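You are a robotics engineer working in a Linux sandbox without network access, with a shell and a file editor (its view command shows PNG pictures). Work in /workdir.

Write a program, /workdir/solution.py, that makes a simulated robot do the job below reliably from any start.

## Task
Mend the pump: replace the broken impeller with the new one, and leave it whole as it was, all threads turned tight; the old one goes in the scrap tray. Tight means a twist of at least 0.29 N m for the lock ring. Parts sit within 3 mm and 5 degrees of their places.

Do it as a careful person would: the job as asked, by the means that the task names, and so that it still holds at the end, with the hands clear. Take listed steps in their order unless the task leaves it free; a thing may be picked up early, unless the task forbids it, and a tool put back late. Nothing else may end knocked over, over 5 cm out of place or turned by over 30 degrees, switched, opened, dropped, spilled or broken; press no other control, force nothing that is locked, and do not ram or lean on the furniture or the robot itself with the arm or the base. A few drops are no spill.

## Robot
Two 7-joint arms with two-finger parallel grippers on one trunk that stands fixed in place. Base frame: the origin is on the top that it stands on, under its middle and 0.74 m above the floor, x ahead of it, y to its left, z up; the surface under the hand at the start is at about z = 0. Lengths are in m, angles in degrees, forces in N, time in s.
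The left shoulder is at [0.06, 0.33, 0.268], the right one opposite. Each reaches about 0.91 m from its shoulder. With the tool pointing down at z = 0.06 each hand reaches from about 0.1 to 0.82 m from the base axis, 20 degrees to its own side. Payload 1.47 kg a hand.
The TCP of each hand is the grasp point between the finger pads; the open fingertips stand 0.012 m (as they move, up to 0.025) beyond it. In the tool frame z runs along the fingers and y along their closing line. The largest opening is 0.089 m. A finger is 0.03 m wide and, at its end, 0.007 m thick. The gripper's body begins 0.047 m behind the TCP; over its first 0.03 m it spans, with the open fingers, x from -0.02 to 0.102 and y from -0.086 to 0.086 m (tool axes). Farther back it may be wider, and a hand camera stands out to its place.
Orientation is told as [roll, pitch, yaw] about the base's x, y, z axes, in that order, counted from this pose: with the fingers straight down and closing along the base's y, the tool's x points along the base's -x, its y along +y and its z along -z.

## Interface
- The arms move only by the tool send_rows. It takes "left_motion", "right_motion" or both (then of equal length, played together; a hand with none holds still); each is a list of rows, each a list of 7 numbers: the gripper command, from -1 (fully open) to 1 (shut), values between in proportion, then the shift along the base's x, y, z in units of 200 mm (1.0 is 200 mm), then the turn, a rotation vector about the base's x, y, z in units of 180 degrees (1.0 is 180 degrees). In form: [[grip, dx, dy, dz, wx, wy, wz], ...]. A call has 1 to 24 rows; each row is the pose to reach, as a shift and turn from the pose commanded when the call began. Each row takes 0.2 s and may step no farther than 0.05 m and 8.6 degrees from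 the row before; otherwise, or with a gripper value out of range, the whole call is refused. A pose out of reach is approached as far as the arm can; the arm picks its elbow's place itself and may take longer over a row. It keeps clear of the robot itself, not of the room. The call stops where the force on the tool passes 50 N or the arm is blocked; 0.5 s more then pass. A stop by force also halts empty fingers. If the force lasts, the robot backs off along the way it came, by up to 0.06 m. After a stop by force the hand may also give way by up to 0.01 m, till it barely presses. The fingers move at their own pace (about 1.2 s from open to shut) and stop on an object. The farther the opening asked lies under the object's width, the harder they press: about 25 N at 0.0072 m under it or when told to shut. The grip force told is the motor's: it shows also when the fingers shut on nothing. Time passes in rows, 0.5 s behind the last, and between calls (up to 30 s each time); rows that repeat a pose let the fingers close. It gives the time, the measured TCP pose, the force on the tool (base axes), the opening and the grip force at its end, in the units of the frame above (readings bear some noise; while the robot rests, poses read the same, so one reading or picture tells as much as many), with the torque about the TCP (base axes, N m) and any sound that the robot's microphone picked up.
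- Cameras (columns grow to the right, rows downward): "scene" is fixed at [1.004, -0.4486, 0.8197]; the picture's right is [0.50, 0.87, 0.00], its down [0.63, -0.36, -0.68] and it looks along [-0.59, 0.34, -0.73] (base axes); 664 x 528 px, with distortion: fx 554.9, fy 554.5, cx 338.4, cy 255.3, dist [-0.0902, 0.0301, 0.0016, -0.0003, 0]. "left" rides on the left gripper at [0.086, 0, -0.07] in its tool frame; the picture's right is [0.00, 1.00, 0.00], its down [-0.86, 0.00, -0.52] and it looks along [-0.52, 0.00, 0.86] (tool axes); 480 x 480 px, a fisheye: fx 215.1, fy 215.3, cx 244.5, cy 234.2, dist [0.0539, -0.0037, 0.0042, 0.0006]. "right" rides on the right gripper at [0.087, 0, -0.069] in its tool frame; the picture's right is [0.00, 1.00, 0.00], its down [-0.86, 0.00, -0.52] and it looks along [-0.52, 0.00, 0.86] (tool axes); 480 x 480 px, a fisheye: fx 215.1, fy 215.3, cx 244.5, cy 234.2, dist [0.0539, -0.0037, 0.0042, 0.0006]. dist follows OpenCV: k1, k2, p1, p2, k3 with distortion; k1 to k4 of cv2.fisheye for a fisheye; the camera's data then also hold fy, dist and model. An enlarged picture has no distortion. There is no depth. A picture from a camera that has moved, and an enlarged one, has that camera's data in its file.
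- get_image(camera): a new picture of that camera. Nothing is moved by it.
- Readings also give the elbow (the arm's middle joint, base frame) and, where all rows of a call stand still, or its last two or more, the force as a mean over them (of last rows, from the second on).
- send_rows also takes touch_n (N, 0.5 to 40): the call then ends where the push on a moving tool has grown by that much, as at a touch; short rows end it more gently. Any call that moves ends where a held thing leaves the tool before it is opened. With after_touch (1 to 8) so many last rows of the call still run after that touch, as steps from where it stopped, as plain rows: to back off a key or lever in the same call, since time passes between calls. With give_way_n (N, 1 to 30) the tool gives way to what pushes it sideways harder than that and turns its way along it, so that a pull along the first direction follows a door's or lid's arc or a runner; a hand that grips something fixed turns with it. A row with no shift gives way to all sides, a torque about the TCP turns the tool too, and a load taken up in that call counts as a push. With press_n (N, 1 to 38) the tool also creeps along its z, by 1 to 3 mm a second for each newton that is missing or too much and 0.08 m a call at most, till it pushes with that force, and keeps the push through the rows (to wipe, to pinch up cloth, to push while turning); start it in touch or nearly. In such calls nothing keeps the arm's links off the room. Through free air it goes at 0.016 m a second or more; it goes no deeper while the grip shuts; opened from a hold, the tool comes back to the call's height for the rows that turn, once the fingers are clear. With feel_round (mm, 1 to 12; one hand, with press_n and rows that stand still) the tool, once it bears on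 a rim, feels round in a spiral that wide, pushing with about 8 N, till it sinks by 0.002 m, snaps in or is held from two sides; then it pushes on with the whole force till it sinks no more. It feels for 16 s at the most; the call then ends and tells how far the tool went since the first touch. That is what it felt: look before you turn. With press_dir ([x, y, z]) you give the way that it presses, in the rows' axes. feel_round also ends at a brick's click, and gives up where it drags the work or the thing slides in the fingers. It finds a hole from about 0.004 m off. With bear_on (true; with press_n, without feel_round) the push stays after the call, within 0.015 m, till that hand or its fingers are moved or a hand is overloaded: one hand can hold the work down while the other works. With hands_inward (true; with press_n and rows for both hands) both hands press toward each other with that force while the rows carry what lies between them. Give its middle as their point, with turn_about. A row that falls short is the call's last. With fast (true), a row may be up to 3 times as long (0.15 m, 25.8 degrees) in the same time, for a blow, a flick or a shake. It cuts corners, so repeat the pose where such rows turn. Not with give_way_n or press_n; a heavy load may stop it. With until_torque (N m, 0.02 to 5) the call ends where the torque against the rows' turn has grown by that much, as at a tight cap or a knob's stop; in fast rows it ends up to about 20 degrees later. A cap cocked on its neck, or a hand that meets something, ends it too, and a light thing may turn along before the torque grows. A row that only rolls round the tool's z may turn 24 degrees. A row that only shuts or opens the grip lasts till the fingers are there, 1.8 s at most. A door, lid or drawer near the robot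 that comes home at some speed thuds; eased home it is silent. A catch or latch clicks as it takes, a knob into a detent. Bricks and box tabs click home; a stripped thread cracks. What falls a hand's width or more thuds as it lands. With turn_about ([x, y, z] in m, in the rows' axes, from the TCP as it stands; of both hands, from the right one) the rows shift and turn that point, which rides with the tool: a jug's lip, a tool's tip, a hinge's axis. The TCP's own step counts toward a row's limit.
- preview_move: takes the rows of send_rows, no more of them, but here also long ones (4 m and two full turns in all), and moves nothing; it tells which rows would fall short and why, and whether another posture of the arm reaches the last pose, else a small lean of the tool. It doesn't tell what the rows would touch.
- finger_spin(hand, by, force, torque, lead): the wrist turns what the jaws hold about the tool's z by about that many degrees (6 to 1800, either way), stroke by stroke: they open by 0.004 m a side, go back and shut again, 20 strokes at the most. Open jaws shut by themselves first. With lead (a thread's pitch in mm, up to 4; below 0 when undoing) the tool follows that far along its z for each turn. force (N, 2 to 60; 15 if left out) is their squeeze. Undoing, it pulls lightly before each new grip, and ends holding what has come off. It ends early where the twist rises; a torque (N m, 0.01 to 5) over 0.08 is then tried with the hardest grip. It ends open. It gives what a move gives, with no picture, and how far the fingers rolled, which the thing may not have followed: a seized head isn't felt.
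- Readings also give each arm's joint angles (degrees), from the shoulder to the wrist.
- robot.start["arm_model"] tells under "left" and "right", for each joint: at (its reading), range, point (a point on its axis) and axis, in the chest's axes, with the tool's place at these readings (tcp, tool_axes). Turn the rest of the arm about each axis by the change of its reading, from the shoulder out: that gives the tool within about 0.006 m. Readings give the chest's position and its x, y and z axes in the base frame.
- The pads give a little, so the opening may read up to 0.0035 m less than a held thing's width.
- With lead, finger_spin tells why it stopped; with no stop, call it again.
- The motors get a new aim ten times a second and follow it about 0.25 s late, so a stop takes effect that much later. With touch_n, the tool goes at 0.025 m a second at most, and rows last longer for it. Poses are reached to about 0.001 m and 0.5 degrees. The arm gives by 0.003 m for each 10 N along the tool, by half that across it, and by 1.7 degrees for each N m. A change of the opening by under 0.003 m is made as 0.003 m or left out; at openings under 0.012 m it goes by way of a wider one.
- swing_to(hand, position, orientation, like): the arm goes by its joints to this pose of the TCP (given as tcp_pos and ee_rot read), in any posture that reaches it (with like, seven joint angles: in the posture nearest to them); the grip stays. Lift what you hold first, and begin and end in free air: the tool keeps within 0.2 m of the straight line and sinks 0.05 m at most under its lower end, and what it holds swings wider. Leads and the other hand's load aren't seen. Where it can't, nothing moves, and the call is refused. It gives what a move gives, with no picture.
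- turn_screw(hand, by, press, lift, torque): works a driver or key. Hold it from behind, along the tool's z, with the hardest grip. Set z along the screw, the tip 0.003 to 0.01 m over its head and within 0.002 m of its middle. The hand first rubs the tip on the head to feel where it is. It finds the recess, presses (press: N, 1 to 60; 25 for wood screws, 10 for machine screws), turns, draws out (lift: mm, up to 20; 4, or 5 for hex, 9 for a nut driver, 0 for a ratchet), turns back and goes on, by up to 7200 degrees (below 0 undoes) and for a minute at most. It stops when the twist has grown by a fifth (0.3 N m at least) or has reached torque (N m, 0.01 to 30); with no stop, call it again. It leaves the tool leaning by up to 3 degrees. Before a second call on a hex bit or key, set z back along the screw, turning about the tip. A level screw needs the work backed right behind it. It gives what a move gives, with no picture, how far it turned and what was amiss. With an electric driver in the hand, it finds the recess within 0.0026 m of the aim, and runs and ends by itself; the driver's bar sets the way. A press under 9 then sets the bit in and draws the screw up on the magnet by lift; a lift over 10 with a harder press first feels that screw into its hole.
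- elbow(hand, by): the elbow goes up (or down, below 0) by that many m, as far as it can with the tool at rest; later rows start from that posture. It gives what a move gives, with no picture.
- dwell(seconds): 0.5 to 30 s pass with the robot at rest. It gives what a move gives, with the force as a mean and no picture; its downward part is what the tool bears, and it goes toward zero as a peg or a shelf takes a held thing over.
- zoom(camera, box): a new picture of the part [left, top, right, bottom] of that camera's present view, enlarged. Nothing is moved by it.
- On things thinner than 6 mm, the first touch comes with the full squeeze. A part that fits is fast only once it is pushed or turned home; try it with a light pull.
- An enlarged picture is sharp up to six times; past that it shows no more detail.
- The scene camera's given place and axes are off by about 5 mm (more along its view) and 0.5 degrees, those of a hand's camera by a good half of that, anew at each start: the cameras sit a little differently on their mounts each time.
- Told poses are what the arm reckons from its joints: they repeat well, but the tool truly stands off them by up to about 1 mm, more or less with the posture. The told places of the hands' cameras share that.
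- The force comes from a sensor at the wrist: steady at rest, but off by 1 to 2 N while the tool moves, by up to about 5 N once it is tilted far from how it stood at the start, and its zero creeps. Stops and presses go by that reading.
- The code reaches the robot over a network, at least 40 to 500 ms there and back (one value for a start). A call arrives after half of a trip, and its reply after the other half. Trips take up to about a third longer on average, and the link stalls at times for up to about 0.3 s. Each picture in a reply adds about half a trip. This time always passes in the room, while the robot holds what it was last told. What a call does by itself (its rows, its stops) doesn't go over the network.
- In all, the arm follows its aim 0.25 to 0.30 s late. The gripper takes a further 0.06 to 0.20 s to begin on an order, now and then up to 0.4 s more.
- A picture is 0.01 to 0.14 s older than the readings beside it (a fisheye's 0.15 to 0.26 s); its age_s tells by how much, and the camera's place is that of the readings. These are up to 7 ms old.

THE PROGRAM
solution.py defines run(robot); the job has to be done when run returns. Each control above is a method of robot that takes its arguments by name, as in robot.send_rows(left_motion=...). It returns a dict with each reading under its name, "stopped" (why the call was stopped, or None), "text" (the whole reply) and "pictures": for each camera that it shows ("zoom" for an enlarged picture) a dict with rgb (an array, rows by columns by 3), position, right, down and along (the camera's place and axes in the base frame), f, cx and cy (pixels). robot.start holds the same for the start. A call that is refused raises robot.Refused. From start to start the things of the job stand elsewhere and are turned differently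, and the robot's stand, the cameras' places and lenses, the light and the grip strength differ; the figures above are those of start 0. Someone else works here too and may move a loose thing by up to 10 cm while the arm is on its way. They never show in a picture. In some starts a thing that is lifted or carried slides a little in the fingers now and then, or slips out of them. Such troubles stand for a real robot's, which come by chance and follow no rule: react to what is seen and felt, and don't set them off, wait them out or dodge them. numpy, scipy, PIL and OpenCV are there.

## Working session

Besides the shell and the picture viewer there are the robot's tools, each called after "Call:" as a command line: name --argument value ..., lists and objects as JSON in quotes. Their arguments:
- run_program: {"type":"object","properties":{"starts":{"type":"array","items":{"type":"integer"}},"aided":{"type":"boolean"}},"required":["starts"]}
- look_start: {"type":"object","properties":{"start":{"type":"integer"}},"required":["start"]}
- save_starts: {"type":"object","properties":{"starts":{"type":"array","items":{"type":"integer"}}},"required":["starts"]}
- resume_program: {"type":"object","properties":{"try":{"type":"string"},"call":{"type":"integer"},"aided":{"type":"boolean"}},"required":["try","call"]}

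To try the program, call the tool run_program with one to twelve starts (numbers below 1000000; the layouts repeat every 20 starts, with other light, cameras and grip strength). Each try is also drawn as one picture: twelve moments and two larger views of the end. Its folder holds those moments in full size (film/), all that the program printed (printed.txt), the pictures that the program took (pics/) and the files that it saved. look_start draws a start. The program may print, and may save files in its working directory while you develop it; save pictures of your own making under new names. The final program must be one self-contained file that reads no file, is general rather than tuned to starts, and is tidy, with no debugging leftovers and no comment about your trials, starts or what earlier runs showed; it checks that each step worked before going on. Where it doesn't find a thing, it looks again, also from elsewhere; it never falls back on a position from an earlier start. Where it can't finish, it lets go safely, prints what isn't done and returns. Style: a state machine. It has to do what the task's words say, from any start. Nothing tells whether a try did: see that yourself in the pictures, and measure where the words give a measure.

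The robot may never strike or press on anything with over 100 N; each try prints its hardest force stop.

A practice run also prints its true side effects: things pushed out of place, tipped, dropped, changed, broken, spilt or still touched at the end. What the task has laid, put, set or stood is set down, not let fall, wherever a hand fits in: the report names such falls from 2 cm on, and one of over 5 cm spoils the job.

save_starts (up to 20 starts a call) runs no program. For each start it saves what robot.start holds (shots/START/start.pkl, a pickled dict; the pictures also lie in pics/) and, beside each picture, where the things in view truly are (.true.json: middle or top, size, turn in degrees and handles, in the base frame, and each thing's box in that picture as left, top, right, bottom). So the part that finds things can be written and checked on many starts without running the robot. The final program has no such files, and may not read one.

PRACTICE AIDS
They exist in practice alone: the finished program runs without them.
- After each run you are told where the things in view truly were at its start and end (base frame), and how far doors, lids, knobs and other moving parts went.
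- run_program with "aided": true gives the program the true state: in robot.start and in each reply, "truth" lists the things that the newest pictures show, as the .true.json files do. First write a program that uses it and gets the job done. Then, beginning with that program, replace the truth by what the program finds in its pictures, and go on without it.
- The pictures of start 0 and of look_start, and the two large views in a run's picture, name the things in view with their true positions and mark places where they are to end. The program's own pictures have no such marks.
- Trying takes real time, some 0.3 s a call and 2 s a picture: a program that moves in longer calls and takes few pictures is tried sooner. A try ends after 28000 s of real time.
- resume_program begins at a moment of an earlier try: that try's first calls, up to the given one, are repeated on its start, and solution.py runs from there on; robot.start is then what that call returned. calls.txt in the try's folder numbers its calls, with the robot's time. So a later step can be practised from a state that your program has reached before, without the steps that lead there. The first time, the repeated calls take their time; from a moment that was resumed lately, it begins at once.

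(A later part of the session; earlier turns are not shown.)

```bash
cd /workdir && cat src/b_vision.py
```

```text
# ---------------------------------------------------------------------------- pictures

SHRINK = 3
DIRECTIONS = 8


def fingertip(gap):
    """How far the fingertips stand beyond the TCP at this opening."""
    return float(np.interp(gap, [0.03, 0.058, 0.075, 0.089], [0.0253, 0.0215, 0.0174, 0.0125]))


def tints(rgb, reference):
    """Lightness, redness and blueness against a reference colour, on a log scale."""
    r, g, b = np.moveaxis(np.log(rgb + 8.0) - np.log(reference + 8.0), -1, 0)
    return (r + g + b) / 3, r - g, b - (r + g) / 2


COLOURS = {
    "table": lambda light, red, blue: (abs(red) < 0.06) & (abs(blue) < 0.07) & (light > -0.7) & (light < 0.35),
    "yellow": lambda light, red, blue: ramp(blue, -0.55, -0.85) * ramp(red, 0.6, 0.4),
    "blue": lambda light, red, blue: ramp(blue, 0.4, 0.65) * ramp(red, -0.1, -0.22),
    "red": lambda light, red, blue: ramp(red, 0.6, 0.85),
    "brown": lambda light, red, blue: ramp(red, 0.13, 0.2) * ramp(red, 0.6, 0.48) * ramp(blue, -0.1, -0.22)
    * ramp(blue, -1.1, -0.85),
    "white": lambda light, red, blue: ramp(blue, 0.03, 0.08) * ramp(blue, 0.36, 0.26) * ramp(light, -0.85, -0.05)
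    * ramp(abs(red), 0.22, 0.14),
}


class View:
    """One picture with the means to project into it. hand is the tool's frame and the opening, if it rides on one."""

    def __init__(self, camera, picture, hand=None):
        self.camera, self.picture, self.hand = camera, picture, hand
        self.told = Frame(np.array(picture["position"]), np.array([picture[k] for k in ("right", "down", "along")]).T)
        self.masks = {}

    @property
    def eye(self):
        error = self.camera.error
        return Frame(self.told.world(error[:3]), self.told.rot @ turn(error[3:]))

    @cached_property
    def smooth(self):
        return cv2.GaussianBlur(self.picture["rgb"].astype(np.float32), (0, 0), 0.7 if "dist" in self.picture else 1.2)

    @cached_property
    def edge_maps(self):
        """For each of a few directions, how clear an edge across it runs near each pixel of the shrunken picture."""
        gx, gy = (cv2.Sobel(self.smooth, cv2.CV_32F, *order, scale=0.125) for order in ((1, 0), (0, 1)))
        level = cv2.blur(self.smooth.mean(axis=-1), (15, 15)) + 40.0
        maps = []
        for a in np.arange(DIRECTIONS) * math.pi / DIRECTIONS:
            across, along = norm(gx * math.cos(a) + gy * math.sin(a)), norm(gy * math.cos(a) - gx * math.sin(a))
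            clear = cv2.GaussianBlur(ramp((across - 1.8 * along) / level, 0.008, 0.03).astype(np.float32), (0, 0), 1.0)
            near = cv2.GaussianBlur(cv2.dilate(clear, np.ones((3, 3), np.uint8)), (0, 0), 1.5)
            maps.append(cv2.resize(near, None, fx=1 / SHRINK, fy=1 / SHRINK, interpolation=cv2.INTER_AREA))
        return maps

    def mask(self, colour):
        if colour not in self.masks:
            self.masks[colour] = COLOURS[colour](*tints(self.smooth, self.camera.table)).astype(np.float32)
        return self.masks[colour]

    def project(self, points):
        """Pixels of the points; far outside of the picture for those that the lens doesn't take in."""
        x, y, z = np.moveaxis(self.eye.local(points), -1, 0)
        lens = self.picture
        if lens.get("model") == "fisheye":
            angle = np.arctan2(np.hypot(x, y), z)
            bent = angle * np.polyval([*lens["dist"][::-1], 1.0], angle ** 2) / np.maximum(np.hypot(x, y), 1e-9)
            u, v, seen = x * bent, y * bent, angle < 1.1
        else:
            u, v, seen = x / np.maximum(z, 0.01), y / np.maximum(z, 0.01), z > 0.01
            if "dist" in lens:
                k1, k2, p1, p2, k3 = lens["dist"]
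                r2 = u * u + v * v
                bent, seen = np.polyval([k3, k2, k1, 1.0], r2), seen & (r2 < 1.2)
                u, v = (u * bent + 2 * p1 * u * v + p2 * (r2 + 2 * u * u),
                        v * bent + 2 * p2 * u * v + p1 * (r2 + 2 * v * v))
        pixels = np.stack([lens["cx"] + lens["f"] * u, lens["cy"] + lens.get("fy", lens["f"]) * v], axis=-1)
        return np.where(seen[..., None], pixels, -1e4)

    def on_plane(self, pixel, point, normal):
        """Where the ray through a pixel of an enlarged picture meets a plane."""
        lens, eye = self.picture, self.eye
        ray = eye.rot @ [pixel[0] - lens["cx"], pixel[1] - lens["cy"], lens["f"]]
        return eye.pos + ray * ((point - eye.pos) @ normal) / (ray @ normal)

    def onto_floor(self, part, pose, floor):
        """The part's pose, moved along the line of sight till it rests on a floor of that height."""
        middle = part.middle(pose)
        sight = middle - self.eye.pos
        return pose.moved(sight * (floor - part.lowest(pose)) / sight[2])

    def scale(self, points):
        """Pixels to a metre at these points."""
        return self.picture["f"] / norm(points - self.eye.pos)

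    def shows(self, points, margin=0):
        """Which points lie in the picture and aren't behind the gripper's body."""
        pixels = self.project(points)
        size = np.array(self.picture["rgb"].shape[1::-1])
        shown = ((pixels >= margin) & (pixels <= size - 1 - margin)).all(axis=-1)
        if self.hand:
            sight = (points - self.eye.pos) @ self.hand[0].rot
            shown &= -sight[..., 0] < 1.9 * sight[..., 2]
        return shown

    def behind_fingers(self, points):
        if not self.hand:
            return np.zeros(len(points), bool)
        tool, gap = self.hand
        eye = tool.local(self.eye.pos)
        sight = tool.local(points) - eye
        steps = np.minimum(np.arange(0.06, 0.15, 0.0015), norm(sight)[:, None])
        x, y, z = np.moveaxis(eye + unit(sight)[:, None] * steps[..., None], -1, 0)
        back, aside = fingertip(gap) - z, abs(y) - gap / 2
        return ((abs(x) < 0.017) & (back > -0.002) & (aside > -0.001)
                & (aside < 0.014 + 1.5 * np.maximum(back - 0.03, 0.0))).any(axis=1)

    def sample(self, image, pixels):
        """The image's values at pixels given as a table with two or more dimensions; zero outside of it."""
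        pixels = pixels.astype(np.float32)
        return cv2.remap(image, pixels[..., 0], pixels[..., 1], cv2.INTER_LINEAR)

    def from_above(self, colour, grid):
        """Where the colour shows on a grid of points."""
        return self.sample(self.mask(colour), self.project(grid)) * self.shows(grid)


def table_grid(z, step, centre=(0.42, 0.0), half=(0.52, 0.62)):
    xs, ys = (np.arange(c - h, c + h + step / 2, step) for c, h in zip(centre, half))
    return np.stack(np.broadcast_arrays(xs[:, None], ys[None, :], z), axis=-1)


class Camera:
    """A camera, the colour that the bare table has for it, and the measured error of its told place."""

    def __init__(self, robot, name, arm=None):
        self.robot, self.name, self.arm = robot, name, arm
        self.error = np.zeros(6)
        self.first = self.view(robot.start["pictures"][name])
        if arm:
            self.mount = Frame(arm.tool.local(self.first.told.pos), arm.tool.rot.T @ self.first.told.rot)
        ground = table_grid(0.0, 0.006, (0.35, 0.0), (0.25, 0.35))
        colours = self.first.sample(self.first.smooth, self.first.project(ground))[self.first.shows(ground)]
        self.table = self.commonest(colours) if len(colours) else np.full(3, 128.0)

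    @staticmethod
    def commonest(colours):
        """The colour that most of these share, leaving aside blacks and whites."""
        light, red, blue = tints(colours, np.full(3, 128.0))
        tint = np.stack([red, blue, light / 4], axis=-1)
        likeness = [(norm(tint - t) < 0.05) & (light > -0.8) for t in tint[::max(1, len(tint) // 200)]]
        return np.median(colours[max(likeness, key=np.count_nonzero)], axis=0)

    def view(self, picture):
        return View(self, picture, self.arm and (self.arm.tool, self.arm.gap))

    def wide(self):
        return self.view(self.robot.get_image(camera=self.name)["pictures"][self.name])

    def close_up(self, point, radius):
        """An enlarged picture of what lies within radius of the point, or None if that is out of view."""
        present = self.view(self.first.picture)
        if self.arm:
            present.told = Frame(self.arm.tool.world(self.mount.pos), self.arm.tool.rot @ self.mount.rot)
        if not present.shows(point, margin=8):
            return None
        size = np.array(present.picture["rgb"].shape[1::-1])
        half = np.clip(radius * present.scale(point), size.min() / 12, size.min() / 3)
        middle = np.clip(present.project(point), half, size - half)
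        box = [int(round(edge)) for edge in (*(middle - half), *(middle + half))]
        return self.view(self.robot.zoom(camera=self.name, box=box)["pictures"]["zoom"])


# ---------------------------------------------------------------------------- finding parts in pictures

Fit = namedtuple("Fit", "pose score")


def unhidden(points, view, solids):
    """Which of the points the view sees past the hand and the solids (parts with poses)."""
    sight = points[:, None] + unit(view.eye.pos - points)[:, None] * np.arange(0.0008, 0.06, 0.0012)[:, None]
    seen = view.shows(points, margin=4) & ~view.behind_fingers(points)
    for part, pose in solids:
        seen &= ~part.contains(pose, sight).any(axis=1)
    return seen


def outline(part, pose, view, others=()):
    """Points on the part's edges that the view can see, the edges' directions and the slack of the model there."""
    frame = pose.frame
    eye = frame.local(view.eye.pos)
    rows = []
    for rim in part.rims:
        for a in np.linspace(0.0, 2 * math.pi, max(24, int(rim.radius * 4000)), endpoint=False):
            rows.append((rim.radius, a, rim.height, 1.0, rim.slack))
    for tube in part.tubes:
        if tube.smooth and tube.radius < math.hypot(*eye[:2]):
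            slack = max([rim.slack for rim in part.rims if rim.radius == tube.radius], default=0.0)
            for side in (-1, 1):
                a = math.atan2(eye[1], eye[0]) + side * math.acos(tube.radius / math.hypot(*eye[:2]))
                rows += [(tube.radius, a, h, 0.0, slack) for h in np.arange(tube.bottom + 0.001, tube.top, 0.002)]
    radius, a, height, is_rim, slack = np.array(rows).T
    points = frame.world(np.stack([radius * np.cos(a), radius * np.sin(a), height], axis=-1))
    along = np.stack([-np.sin(a) * is_rim, np.cos(a) * is_rim, 1.0 - is_rim], axis=-1) @ frame.rot.T
    seen = unhidden(points, view, [(part, pose), *others])
    return points[seen], along[seen], slack[seen]


def colour_share(part, pose, view, others=()):
    """How much of the part's visible surface has its colour."""
    a = np.linspace(0.0, 2 * math.pi, 24, endpoint=False)
    circle = np.stack([np.cos(a), np.sin(a), 0 * a], axis=-1)
    points = pose.frame.world(np.vstack([circle * (tube.radius - 0.002) + UP * (tube.bottom + tube.top) / 2
                                         for tube in part.coloured]))
    points = points[unhidden(points, view, others)]
    return float(view.sample(view.mask(part.colour), view.project(points)[None]).mean()) if len(points) else 0.0


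def edge_offsets(view, points, along, reach):
    """For each point: how far off the nearest clear edge lies (px), how clear it is, and px per m of shift."""
    pixels = view.project(points)
    slopes = np.stack([view.project(points + 1e-4 * e) - pixels for e in np.eye(3)], axis=-1) / 1e-4
    tangent = unit(np.einsum("nij,nj->ni", slopes, along))
    normal = tangent[:, ::-1] * [1.0, -1.0]
    reach = max(2.5, reach * float(np.median(view.scale(points))))
    steps = np.arange(-math.ceil(reach) - 1, math.ceil(reach) + 1.1, 0.5)
    across = pixels[:, None] + normal[:, None] * steps[:, None]
    profile = np.mean([view.sample(view.smooth, across + tangent[:, None] * s) for s in (-1.5, 0.0, 1.5)], axis=0)
    rise = norm(profile[:, 3:] - profile[:, :-3])
    steps = (steps[3:] + steps[:-3]) / 2
    clarity = rise / (profile.mean(axis=(1, 2))[:, None] + 40.0)
    peak = (rise[:, 1:-1] >= rise[:, :-2]) & (rise[:, 1:-1] > rise[:, 2:])
    merit = peak * np.sqrt(clarity[:, 1:-1]) * np.exp(-(steps[1:-1] / reach) ** 2)
    row, best = np.arange(len(points)), merit.argmax(axis=1) + 1
    left, top, right = (rise[row, best + k] for k in (-1, 0, 1))
    offset = steps[best] + np.clip(0.25 * (right - left) / np.maximum(2 * top - left - right, 1e-6), -0.25, 0.25)
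    return offset, ramp(clarity[row, best], 0.02, 0.07) * peak.any(axis=1), np.einsum("ni,nij->nj", normal, slopes)


def fit_outline(part, first, views, leeway, axes=np.eye(3), others=(), calibrate=False):
    """Move the part from its first pose till its outline lies on the edges in the views.

    leeway says how far it may be off: in m along the three axes and in degrees about them. With calibrate,
    the error of the camera's place is worked out too. The score is the share of the outline that meets edges.
    """
    camera, pose, pivot = views[0].camera, first, part.middle(first)
    spread = np.concatenate([leeway, [0.004] * 3 + [0.5] * 3 if calibrate else []])
    change, first_error = np.zeros(len(spread)), camera.error
    for reach in (0.002, 0.002, 0.0015, 0.0015, 0.001, 0.0008, 0.0006, 0.0006):
        rows, offsets, weights, met = [], [], [], []
        for view in views:
            points, along, slack = outline(part, pose, view, others)
            if len(points) < 20:
                continue
            offset, clarity, slope = edge_offsets(view, points, along, reach + slack.max())
            columns = [slope @ axes, np.radians(np.cross(points - part.middle(pose), slope) @ axes)]
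            if calibrate:
                eye = view.eye
                columns += [-slope @ eye.rot, -np.radians(np.cross(points - eye.pos, slope) @ eye.rot)]
            noise = np.hypot(0.6, slack * view.scale(points))
            width = np.maximum(2 * noise, 0.5 * reach * view.scale(points))
            rows.append(np.hstack(columns))
            offsets.append(offset)
            weights.append(clarity / (1 + (offset / width) ** 2) ** 2 / (3 * noise) ** 2)
            met.append(clarity * (abs(offset) < 2 * noise))
        if not rows:
            return Fit(first, 0.0)
        rows, offsets, weights = np.vstack(rows), np.concatenate(offsets), np.concatenate(weights)
        change = change + np.linalg.solve(rows.T @ (rows * weights[:, None]) + np.diag(spread ** -2.0),
                                          rows.T @ (weights * offsets) - change / spread ** 2)
        pose = first.moved(-pivot).out_of(Frame(pivot + axes @ change[:3], turn(axes @ change[3:6])))
        if calibrate:
            camera.error = first_error + change[6:]
    return Fit(pose, float(np.concatenate(met).mean()))


def slide_to_edges(part, pose, view, normal, reach, others):
    """Slide the part by up to reach, in the plane with that normal, to where its outline and colour suit the view."""
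    points, along, _ = outline(part, pose, view, others)
    if len(points) < 20:
        return Fit(pose, 0.0)
    middle = part.middle(pose)
    pixels = view.project(points)
    du, dv = (view.project(points + 1e-4 * along) - pixels).T
    directions = np.round(np.arctan2(-du, dv) * DIRECTIONS / math.pi).astype(int) % DIRECTIONS
    span = int(reach * view.scale(middle) / SHRINK) + 1

    def gather(images, spots):
        cells = np.clip(spots // SHRINK, 0, len(images[0]) - 2 * span - 1).astype(int)
        return sum(image[v:v + 2 * span + 1, u:u + 2 * span + 1] for image, (u, v) in zip(images, cells)) / len(cells)

    maps = [np.pad(image, span) for image in view.edge_maps]
    colour = np.pad(cv2.blur(view.mask(part.colour), (11, 11))[1::SHRINK, 1::SHRINK], span)
    coloured = (points - pose.foot) @ pose.axis > part.coloured[0].bottom - 1e-4
    merit = gather([maps[d] for d in directions], pixels + 0.5)
    if coloured.any():
        merit *= 0.5 + 0.5 * ramp(gather([colour] * coloured.sum(), pixels[coloured] + 0.5), 0.0, 0.3)
    _, score, _, best = cv2.minMaxLoc(merit)
    pixel = view.project(middle) + (np.array(best) - span) * SHRINK
    return Fit(pose.moved(view.on_plane(pixel, middle, normal) - middle), score)


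def best_fit(part, view, groups, leeway, reach, axes=np.eye(3), others=()):
    """The best pose out of groups of guesses, which may be off by reach across the third of the axes.

    The likeliest guess of each group is fitted to the edges; a fit in the wrong colour doesn't count.
    """
    best = Fit(None, 0.0)
    for guesses in groups:
        rough = max((slide_to_edges(part, guess, view, axes[:, 2], reach, others) for guess in guesses),
                    key=lambda fit: fit.score)
        if rough.score > 0.15:
            rough = slide_to_edges(part, rough.pose, view, axes[:, 2], 0.004, others)
            pose, score = fit_outline(part, rough.pose, [view], leeway, axes, others)
            score *= float(ramp(colour_share(part, pose, view, others), 0.02, 0.1))
            best = max(best, Fit(pose, score), key=lambda fit: fit.score)
    return best


def likely_places(part, view, z, count):
    """The places on the plane of height z where a patch of the part's colour and size shows, likeliest first."""
    step = 0.003
    grid = table_grid(z, step)
    inner = int(2 * part.radius / step) | 1
    outer = inner + 12
    flat = view.from_above(part.colour, grid)
    inside = cv2.blur(flat, (inner, inner))
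    around = (cv2.blur(flat, (outer, outer)) * outer ** 2 - inside * inner ** 2) / (outer ** 2 - inner ** 2)
    paper = cv2.blur(view.from_above("white", grid), (3 * outer, 3 * outer))
    merit = (inside - 1.2 * around) * ramp(paper, 0.7, 0.1)
    peaks = (merit == cv2.dilate(merit, np.ones((13, 13), np.uint8))) & (merit > 0.05)
    return list(grid[peaks][np.argsort(-merit[peaks])][:count])


def calibrate(views, guess):
    """The closed pump's pose from close-ups all round it; also sets the error of the camera's place."""
    fits = [(view, best_fit(CLOSED, view, [[guess]], [0.01, 0.01, 0.005, 1.0, 1.0, 1.0], 0.02)) for view in views]
    fits = [(view, fit.pose) for view, fit in fits if fit.score > 0.5]
    if len(fits) < 4:
        return Fit(guess, 0.0)
    rows = np.vstack([np.hstack([np.eye(3), -view.told.rot]) for view, _ in fits])
    offsets = np.concatenate([CLOSED.middle(pose) - CLOSED.middle(guess) for _, pose in fits])
    change = np.linalg.solve(rows.T @ rows + np.diag([0.0, 0.0, 10.0, 0.05, 0.05, 0.05]), rows.T @ offsets)
    camera = views[0].camera
    camera.error = camera.error + np.concatenate([change[3:], np.zeros(3)])
    return fit_outline(CLOSED, guess.moved(at(change, 0.0)), [view for view, _ in fits],
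                       [0.01, 0.01, 0.0007, 0.15, 0.15, 0.15], calibrate=True)


class Tray:
    """The outline of the scrap tray's rim."""

    HEIGHT, FLOOR, AREA = 0.03, 0.004, 0.0165

    def __init__(self, corners):
        self.corners = corners
        self.centre = at(cv2.minAreaRect(corners)[0], 0.0)

    @classmethod
    def seen_in(cls, view):
        step = 0.003
        grid = table_grid(cls.HEIGHT, step)
        red = (view.from_above("red", grid) > 0.5).astype(np.uint8)
        count, labels = cv2.connectedComponents(cv2.dilate(red, np.ones((15, 15), np.uint8)))
        patches = sorted((grid[(labels == label) & (red > 0)] for label in range(1, count)), key=len, reverse=True)
        for patch in patches:
            corners = cv2.convexHull(patch[:, :2].astype(np.float32))
            if len(patch) * step ** 2 > 0.35 * cls.AREA and 0.6 < cv2.contourArea(corners) / cls.AREA < 1.7:
                return cls(corners)
        return None

    def depth(self, point):
        """How far inside the rim the point lies."""
        return cv2.pointPolygonTest(self.corners, (float(point[0]), float(point[1])), True)


class Room:
    """A map of how high things may stand, in levels over a grid on the table.

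    What a picture shows in front of bare table is empty, and so is all above it. But where many
    pictures show no such gap, something tall may hang over the spot, unless it is the tray's.
    """

    STEP, LEVELS = 0.008, 35

    def __init__(self):
        self.ground = table_grid(0.0, self.STEP)
        self.lowest_gap = np.full(self.ground.shape[:2], self.LEVELS)
        self.doubt = np.zeros(self.ground.shape[:2])
        self.middle = None        # the place of the work, which the leaflet faces
        self.distances = None

    def add(self, view):
        bare = cv2.erode(cv2.medianBlur(view.mask("table").astype(np.uint8), 3), np.ones((3, 3), np.uint8))
        gap = np.full_like(self.lowest_gap, self.LEVELS)
        for level in reversed(range(self.LEVELS)):
            grid = self.ground + UP * level * self.STEP
            gap[(view.sample(bare, view.project(grid)) > 0) & view.shows(grid)] = level
        shown = view.shows(self.ground) & (view.from_above("red", self.ground) < 0.5)
        shown[shown] = ~view.behind_fingers(self.ground[shown])
        self.doubt += shown * np.where(gap == self.LEVELS, 2, -1)
        self.lowest_gap = np.minimum(self.lowest_gap, gap)
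        self.distances = None

    @property
    def top(self):
        tall = ndimage.binary_opening(self.doubt > 0, iterations=6)
        top = ndimage.grey_closing(np.where(tall, self.LEVELS, self.lowest_gap), size=3)
        return np.minimum(top, self.leaflet_face((top == self.LEVELS) & (self.ground[..., 0] > 0.2)))

    def leaflet_face(self, tall):
        """The levels of the face of the nearest tall thing, the leaflet, which leans back from its foot."""
        edge = self.ground[tall & ~ndimage.binary_erosion(tall)]
        if self.middle is None or not len(edge):
            return self.LEVELS
        distance = apart(edge, self.middle)
        nearest = edge[distance < distance.min() + 0.05, :2].astype(np.float32)
        along, foot = (at(pair, 0.0) for pair in cv2.fitLine(nearest, cv2.DIST_L1, 0, 0.001, 0.01).reshape(2, 2))
        back = np.cross(along, UP)
        behind = (self.ground - foot) @ back * np.sign((foot - self.middle) @ back) + 0.015
        return np.where((behind > 0) & (apart(self.ground, foot) < 0.42), 2 * behind / self.STEP, self.LEVELS)

    def clearance(self, points):
        """How far the points are from anything that may stand on the table; below zero inside of it."""
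        if self.distances is None:
            filled = np.arange(self.LEVELS + 16) < self.top[..., None]
            self.distances = ndimage.distance_transform_edt(~filled) - ndimage.distance_transform_edt(filled)
        cells = np.moveaxis(points - self.ground[0, 0], -1, 0) / self.STEP
        return self.STEP * ndimage.map_coordinates(self.distances, cells, order=1, mode="nearest")
```

```bash
cd /workdir && cat src/c_arm.py; cat src/e_run.py
```

```text
# ---------------------------------------------------------------------------- the arms

MAX_GAP = 0.089
MAX_ROWS = 24
OUT_OF_REACH = "out of reach"
FINGER = [(-0.015, 0.012, 0.02), (0.015, 0.012, 0.02), (0.0, 0.025, -0.005), (0.0, 0.042, -0.04)]
BODY = [(0.1, 0.025, -0.05), (0.06, 0.015, -0.047), (0.12, 0.02, -0.08), (-0.06, 0.02, -0.13)]
WRIST_RADIUS = 0.058


def tool_axes(yaw, lean=0.0):
    """Tool axes with the fingers down; a lean above zero lowers the camera's side."""
    return turn(UP * yaw) @ turn([0.0, -lean, 0.0]) @ TOOL_DOWN


def split_axes(rot):
    """Tool axes as a yaw and the turn that is left over."""
    _, _, z, w = Rotation.from_matrix(rot @ TOOL_DOWN).as_quat()
    yaw = wrap(math.degrees(2 * math.atan2(z, w)))
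    return yaw, turn_of(turn(-UP * yaw) @ rot @ TOOL_DOWN)


class Readings:
    """The robot's latest readings, shared by both arms."""

    def __init__(self, robot):
        self.robot, self.latest = robot, robot.start


class Arm:
    """One arm. Its twist is the tool's yaw, counted from the pose with the camera on the side away from the shoulder."""

    def __init__(self, readings, side):
        self.readings, self.robot, self.side = readings, readings.robot, side
        self.shoulder = at(self.robot.start["arm_model"][side]["point"][0], 0.0)
        self.sense = 1 if side == "left" else -1
        self.command = -1.0
        self.aim = self.tool
        self.camera = Camera(self.robot, side, self)

    def read(self, name):
        return np.array(self.readings.latest[f"{self.side}_{name}"])

    @property
    def tool(self):
        rot = Rotation.from_euler("xyz", self.read("ee_rot"), degrees=True).as_matrix()
        return Frame(self.read("tcp_pos"), rot @ TOOL_DOWN)

    @property
    def gap(self):
        return float(self.read("finger_gap"))

    def twist_of(self, frame):
        return wrap(split_axes(frame.rot)[0] - heading(frame.pos - self.shoulder) - 180.0)

    def frame(self, point, twist=0.0, lean=0.0):
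        return Frame(np.array(point, float), tool_axes(heading(point - self.shoulder) + 180.0 + twist, lean))

    def hull(self, frame, gap):
        """Points on the outside of the fingers, of the gripper's body and camera, and in the middle of the wrist."""
        fingers = [(x, y + gap / 2, z) for x, y, z in FINGER]
        fingers, body = (frame.world(np.array([(x, side * y, z) for x, y, z in half for side in (-1, 1)]))
                         for half in (fingers, BODY))
        flange, knuckle = frame.world(-0.15 * UP), frame.world(-0.24 * UP)
        forearm = unit(at(self.shoulder, 0.55) - knuckle)
        return fingers, body, np.array([flange, knuckle, knuckle + 0.08 * forearm, knuckle + 0.19 * forearm])

    def line(self, start, goal, step, turn_step):
        """Frames along a straight line, turning the way that keeps the wrist inside its range."""
        (yaw, lean), (_, last_lean) = split_axes(start.rot), split_axes(goal.rot)
        twist = self.twist_of(start)
        if start is self.aim:
            wrist = self.sense * self.read("joint angles")[6]
            twist = wrist + wrap(twist - wrist)
        sweep = self.twist_of(goal) - twist + wrap(heading(goal.pos - self.shoulder) - heading(start.pos - self.shoulder))
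        if apart(goal.pos, start.pos) < 0.003 and abs(sweep) > 30 and max(norm(lean), norm(last_lean)) < 1.5 \
                and abs(goal.pos[2] - start.pos[2]) < 0.003:
            turn_step *= 2.5
        count = max(1, math.ceil(norm(goal.pos - start.pos) / step),
                    math.ceil((abs(sweep) + norm(last_lean - lean)) / turn_step))
        return [Frame(start.pos + (goal.pos - start.pos) * s,
                      turn(UP * (yaw + sweep * s)) @ turn(lean + (last_lean - lean) * s) @ TOOL_DOWN)
                for s in np.arange(1, count + 1) / count]

    def rows(self, frames):
        return {f"{self.side}_motion": [
            [float(v) for v in (self.command, *((f.pos - self.aim.pos) / 0.2), *(turn_of(f.rot @ self.aim.rot.T) / 180))]
            for f in frames]}

    def play(self, frames, **options):
        """Send the frames as rows. Gives why the move ended early, or None."""
        for first in range(0, len(frames), MAX_ROWS):
            batch = frames[first:first + MAX_ROWS]
            reply = self.readings.latest = self.robot.send_rows(**self.rows(batch), **options)
            stopped = reply["stopped"] or (OUT_OF_REACH if OUT_OF_REACH in reply["text"] else None)
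            self.aim = self.tool if stopped or "press_n" in options else batch[-1]
            if stopped:
                return stopped
        return None

    def go(self, goal, step=0.03, turn_step=8.0, **options):
        return self.play(self.line(self.aim, goal, step, turn_step) + [goal], **options)

    def wait(self, rows=2):
        return self.play([self.aim] * rows)

    def settle(self):
        """Trim out what the tool, at rest in free air, is off from its aim."""
        goal = self.aim
        for _ in range(5):
            shift, twist = goal.pos - self.tool.pos, turn_of(goal.rot @ self.tool.rot.T)
            if norm(shift) < 0.0003 and norm(twist) < 0.25:
                return
            gain = 0.9 if norm(shift) > 0.0015 else 0.6
            if self.play([Frame(goal.pos + gain * shift, turn(gain * twist) @ goal.rot)] * 2):
                return
            self.aim = goal

    def fingers(self, width):
        self.command = float(np.clip(1 - 2 * width / MAX_GAP, -1.0, 1.0))
        return self.wait()

    def reaches(self, goals):
        """Whether the arm can pass through these frames in turn."""
        frames, start = [], self.aim
        for goal in goals:
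            frames += self.line(start, goal, 0.25, 60.0)
            start = goal
        try:
            return "fall short" not in self.robot.preview_move(**self.rows(frames))["text"]
        except self.robot.Refused:
            return False


def run(robot):
    Job(robot).run()
```

```bash
cd /workdir && sed -n 1,350p src/d_job.py
```

```text
# ---------------------------------------------------------------------------- the job

ASIDE, TRAY, PUMP = "off the pump", "in the scrap tray", "in its place on the pump"
STEPS = [(RING, ASIDE), (COVER, ASIDE), (OLD, TRAY), (NEW, PUMP), (COVER, PUMP), (RING, PUMP)]

# Heights of a part's foot on its way in: clear of the pump, where the close fit begins, and where it is let go.
Entry = namedtuple("Entry", "above gate rest")
ENTRIES = {NEW: Entry(0.103, 0.075, 0.040), COVER: Entry(0.121, 0.091, 0.085), RING: Entry(0.143, 0.095, 0.0855)}

TRAVEL = 0.19          # height of the TCP at which a held part clears the pump
LOOKOUT = 0.33         # height of the TCP at which the hand clears all that is on the table
SPARE = 0.019          # how much wider than a part the fingers open
TWISTS = (0, 30, -30, 60, -60, 90, -90, 120, -120)
LEANS = (0, -22, 22, -38)
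LEAN_RANGE = (-50.0, 32.0)
STROKE = 130.0         # a stroke on the ring runs between these twists to either side
PITCH = 0.002
TIGHT = 0.29           # the least torque that counts as tight
TORQUE = 0.45          # the torque aimed at
SURE, LIKELY = 0.65, 0.52
MAX_VISITS = 15


class Slipped(Exception):
    """The held part has left the fingers."""


class Blocked(Exception):
    """A move didn't get to its goal."""


class Stuck(Exception):
    """The job can't be finished."""


def fingertips(frame, gap):
    tip = fingertip(gap)
    return frame.world(np.array([(x, y, tip) for x in (-0.015, 0.015) for y in (-gap / 2, gap / 2)]))


class Job:
    """The state machine. Each state is a method that does one thing and returns the next state."""

    def __init__(self, robot):
        self.robot = robot
        readings = Readings(robot)
        self.main, self.helper = Arm(readings, "left"), Arm(readings, "right")
        self.arm = self.main      # the arm at work; the other one is parked
        self.scene = Camera(robot, "scene")
        self.room = Room()
        self.steps = list(STEPS)
        self.visits = Counter()
        self.pump = None          # the pump's axis, on the table
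        self.tray = None
        self.known = {}           # where each part was last seen or put
        self.held = None          # the held part's pose in the tool's frame
        self.bad_spots = []       # spots on the table that are not to be used again
        self.tried_grips = []
        self.idle_torque = 0.0    # what the wrist reads about the vertical with open fingers
        self.torque = 0.0         # the most that it has felt in the present stroke on the ring

    @property
    def part(self):
        return self.steps[0][0] if self.steps else RING

    def run(self):
        state, trouble = self.survey, None
        while state and not trouble:
            self.visits[len(self.steps), state.__name__] += 1
            try:
                if max(self.visits.values()) > MAX_VISITS:
                    raise Stuck(f"too many tries to {state.__name__.replace('_', ' ')}")
                state = state()
            except Slipped:
                state = self.recover
            except (Blocked, self.robot.Refused):
                state = self.back_off
            except Stuck as reason:
                trouble = reason
        if trouble:
            self.give_up(trouble)

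    # ------------------------------------------------------------------------ states

    def survey(self):
        """Find the pump, give the work to the arm on its side and park the other one."""
        for arm in (self.main, self.helper):
            self.room.add(arm.camera.first)
        pose = self.known[CLOSED] = self.find(CLOSED)
        if (pose.foot[1] < -0.02) == (self.main.side == "left"):
            self.main, self.helper = self.helper, self.main
        self.take_over(self.main)
        return self.measure_pump

    def measure_pump(self):
        """Look round from over the pump, then measure its axis and the camera's place from all sides."""
        arm, pose = self.arm, self.known[CLOSED]
        arm.fingers(MAX_GAP)
        twist = math.copysign(120.0, arm.twist_of(arm.aim))
        views = []
        for height in (LOOKOUT, 0.2, 0.128):
            for share in (1, 0, -1):
                self.travel(arm.frame(at(pose.foot, height), share * twist), direct=share != 1 or height < TRAVEL)
                arm.wait()
                if height == LOOKOUT:
                    self.look_round(arm.camera)
                else:
                    views.append(arm.camera.close_up(CLOSED.middle(pose), 0.055))
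            twist = -twist
            if height > TRAVEL:
                pose = self.sight(CLOSED, arm.camera, CLOSED.middle(pose)).pose
                if pose is None:
                    return self.survey
                pose = Pose(at(pose.foot, CLOSED.seat), UP)
        pose, score = calibrate(views, pose)
        if score < SURE:
            return self.measure_pump
        self.pump = self.room.middle = at(pose.foot, 0.0)
        self.known = {part: Pose(at(self.pump, part.seat), UP) for part in (RING, COVER, OLD)}
        return self.take_stock

    def take_stock(self):
        """Before the pump is opened, see that the spare part is there, and where."""
        self.known[NEW] = self.find(NEW)
        return self.locate

    def locate(self):
        """See where the present step's part is, and tick the step off if it is where it belongs."""
        part, goal = self.steps[0]
        pose = self.known[part] = self.find(part)
        if not self.has_arrived(part, pose, goal):
            return self.grasp
        self.steps.pop(0)
        return self.locate if self.steps else self.screw_on

    def grasp(self):
        """Come down on the part, looking on the way that it is still there, and shut the fingers on it."""
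        part, pose = self.part, self.known[self.part]
        twist, lean = self.choose_grip(part, pose)
        arm = self.arm
        arm.fingers(part.width + SPARE)
        for last in (False, True):
            grip, hover = self.grip_frames(part, pose, twist, lean)
            if last:
                self.move(hover, 0.01)
                arm.settle()
                if self.move(grip, 0.004, touch_n=5):
                    if norm(arm.tool.pos - grip.pos) > 0.006:
                        raise Blocked
                    self.move(arm.aim.moved(UP * 0.0015))
            elif self.travel(hover):
                raise Blocked
            if not self.is_seated(part, pose):
                seen = self.sight(part, arm.camera, part.middle(pose), pose, thorough=False).pose
                if seen is None or not self.is_near(part, seen, pose, 0.004 if last else 0.015):
                    return self.back_off
                pose = self.known[part] = seen
        arm.settle()
        if not self.shut_on(part):
            return self.back_off
        return self.unscrew if part is RING and self.is_seated(part, pose) else self.lift

    def unscrew(self):
        """Pull lightly at the ring; as long as it holds, undo it by another stroke."""
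        arm = self.arm
        grip, before = arm.aim, arm.tool.pos[2]
        arm.play([grip.moved(UP * 0.003)] * 4)
        if arm.tool.pos[2] - before > 0.002:
            self.known[RING] = Pose(at(self.pump, arm.tool.pos[2] - RING.hold), UP)
            return self.lift
        self.move(grip)
        arm.fingers(RING.width + SPARE)
        self.move(arm.frame(grip.pos, -STROKE))
        arm.settle()
        if not self.shut_on(RING):
            return self.back_off
        height = min(grip.pos[2] + PITCH * STROKE / 180, ENTRIES[RING].rest + RING.hold + 0.001)
        self.move(arm.frame(at(grip.pos, height), STROKE))
        return self.unscrew

    def lift(self):
        """Ease the part up and out, and bring it to the height for carrying."""
        start = self.arm.aim
        self.held = self.known[self.part].within(self.arm.tool)
        if self.move(start.moved(UP * 0.02), 0.004, touch_n=12):
            self.move(start)
            self.held = None
            return self.back_off
        self.move(start.moved(UP * 0.055), 0.01)
        self.move(start.at_height(TRAVEL), 0.02)
        return self.inspect

    def inspect(self):
        """Look at how the part sits in the fingers and decide where it goes."""
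        goal = self.steps[0][1]
        measured = self.measure_grip()
        if goal == TRAY:
            return self.scrap
        if goal == PUMP and measured and self.arm is self.main and self.is_straight():
            return self.insert
        return self.set_down

    def set_down(self):
        """Put the part on a free spot of the table, as upright as this grip allows."""
        lean, upright = self.resting_lean()
        foot_outward = 0.0 if self.held_angle() > 0 else 180.0
        for spot in self.free_spots():
            frames = [self.placing(spot, 0.0, twist, lean) for twist in TWISTS]
            costs = [abs(wrap(twist + (0.0 if upright else foot_outward))) / (300 if upright else 60) for twist in TWISTS]
            choice = self.easiest(frames, costs, tries=4)
            if choice is not None:
                self.bad_spots.append(spot)
                self.travel(frames[choice].moved(UP * 0.03))
                self.lower_onto(0.0)
                if upright:
                    self.bad_spots.pop()
                return self.let_go
        raise Stuck("there is no free spot on the table within reach")

    def scrap(self):
        """Put the part down in the tray, looking on the way that the tray is still there."""
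        lean, _ = self.resting_lean()
        frame = self.tray and self.tray_frame(self.held, lean)
        if frame is None:
            return self.set_down
        spot = self.part.middle(self.held.out_of(frame))
        for goal in (frame.at_height(TRAVEL), frame.moved(UP * (Tray.HEIGHT + 0.012))):
            self.travel(goal)
            self.tray = Tray.seen_in(self.arm.camera.wide())
            if self.tray is None or self.tray.depth(spot) < 0.022:
                return self.back_off
        self.lower_onto(Tray.FLOOR)
        return self.let_go

    def insert(self):
        """One try at lowering the part into its place. If it lands on the rim, feel round for the way in."""
        arm, part, entry = self.arm, self.part, ENTRIES[self.part]
        centre = (self.pump + at(self.known[COVER].foot, 0.0)) / 2 if part is RING else self.pump
        self.travel(self.placing(centre, entry.above, 0.0, self.held_angle()))
        if not (self.measure_grip() and self.is_straight()):
            return self.set_down
        above = self.placing(centre, entry.above, 0.0, self.held_angle())
        self.move(above, 0.01)
        arm.settle()
        for height in entry.gate + np.array([0.016, 0.012, 0.008, 0.005, 0.002]):
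            foot = self.held.out_of(arm.tool).foot
            if self.move(arm.aim.moved(at(0.6 * (centre - foot), height - foot[2])), 0.003, touch_n=4):
                break
        else:
            depth = self.sink(entry)
            if depth > entry.gate - 0.003:
                self.move(arm.aim, press_n=6, feel_round=3)
                depth = self.sink(entry)
            if depth < entry.gate - 0.004:
                return self.let_go
        self.move(arm.aim.at_height(above.pos[2]), 0.006)
        return self.set_down if self.visits[len(self.steps), "insert"] % 4 == 0 else self.insert

    def let_go(self):
        self.known[self.part] = self.held.out_of(self.arm.tool)
        self.held = None
        self.arm.fingers(self.part.width + SPARE)
        self.move(self.arm.aim.moved(UP * 0.04), 0.01)
        self.rise()
        return self.locate

    def screw_on(self):
        """One stroke of doing the ring up: briskly while it is far from home, then slowly till the twist rises."""
        arm = self.arm
        arm.fingers(RING.width + SPARE)
        start = arm.frame(at(self.pump, self.known[RING].foot[2] + RING.hold), STROKE)
        if self.travel(start, direct=apart(arm.aim.pos, self.pump) < 0.004):
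            raise Blocked
        arm.settle()
        left = self.ring_height()
        if left is None or left > 0.004 and self.visits[0, "screw_on"] % 7 == 0:
            return self.refit
        self.idle_torque, self.torque = arm.read("wrist_torque")[2], 0.0
        if not self.shut_on(RING):
            return self.back_off
        near_home = left < 0.0024
        if self.move(arm.frame(start.pos, -STROKE), turn_step=1.0 if near_home else 8.0, press_n=4, until_torque=0.2):
            return self.tighten if near_home else self.check
        return self.screw_on

    def tighten(self):
        """Turn on, degree by degree, till the wrist has felt the torque aimed at or the stroke is used up."""
        arm = self.arm
        for _ in range(60):
            self.move(Frame(arm.aim.pos, turn(-UP) @ arm.aim.rot))
            self.torque = max(self.torque, arm.read("wrist_torque")[2] - self.idle_torque)
            if self.torque > TORQUE or arm.twist_of(arm.aim) < -STROKE:
                break
        return self.check

    def check(self):
        """Let go of the ring and see that it sits as deep as at first, with the cover under it."""
        self.arm.fingers(RING.width + SPARE)
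        self.move(self.arm.aim.at_height(0.15), 0.01)
        closed = Pose(at(self.pump, CLOSED.seat), UP)
        seen = self.sight(CLOSED, self.arm.camera, CLOSED.middle(closed), closed, thorough=False).pose
        left = self.ring_height()
        if seen is None or left is None or left > 0.0015 or seen.tilt > 3.0:
            return self.refit
        return self.finish if self.torque > 1.3 * TIGHT else self.screw_on

    def refit(self):
        """The ring doesn't go home: take it off again and start over from the cover."""
        self.steps = [(RING, ASIDE), (COVER, PUMP), (RING, PUMP)]
        self.visits = Counter({key: count for key, count in self.visits.items() if key[1] == "refit"})
        if self.visits[0, "refit"] > 2:
            raise Stuck("the lock ring doesn't go home")
        return self.back_off

    def finish(self):
        self.travel(self.arm.frame(at(self.pump, LOOKOUT)))
        print(f"The pump is mended; its lock ring was turned tight with {self.torque:.2f} N m.")
        return None

    def recover(self):
        """The part has slipped out: let it come to rest and look for it under the hand."""
        below = self.part.middle(self.held.out_of(self.arm.tool))
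        over_pump = apart(below, self.pump) < 0.01
        self.known[self.part] = Pose(at(below, self.part.seat if over_pump else 0.0), UP)
        self.held = None
        self.arm.wait(10)
        return self.back_off

    def back_off(self):
        """Rise clear of the work and take stock."""
        if self.held is None:
            self.arm.fingers(max(self.arm.gap, self.part.width + SPARE))
        self.rise()
        if self.held is not None:
            return self.inspect
        if self.pump is None:
            return self.survey
        return self.locate if self.steps else self.screw_on

    def give_up(self, trouble):
        """Put down what is held, bring the hand clear and say what is left to do."""
        for action in ([self.set_down, self.let_go] if self.held is not None else [self.back_off]):
            try:
                action()
            except (Slipped, Blocked, Stuck, self.robot.Refused):
                break
        todo = [f"the {part.name} {goal}" for part, goal in self.steps] + ["the lock ring turned tight"]
        print(f"Stopped: {trouble}. Not done: {'; '.join(todo)}.")
```

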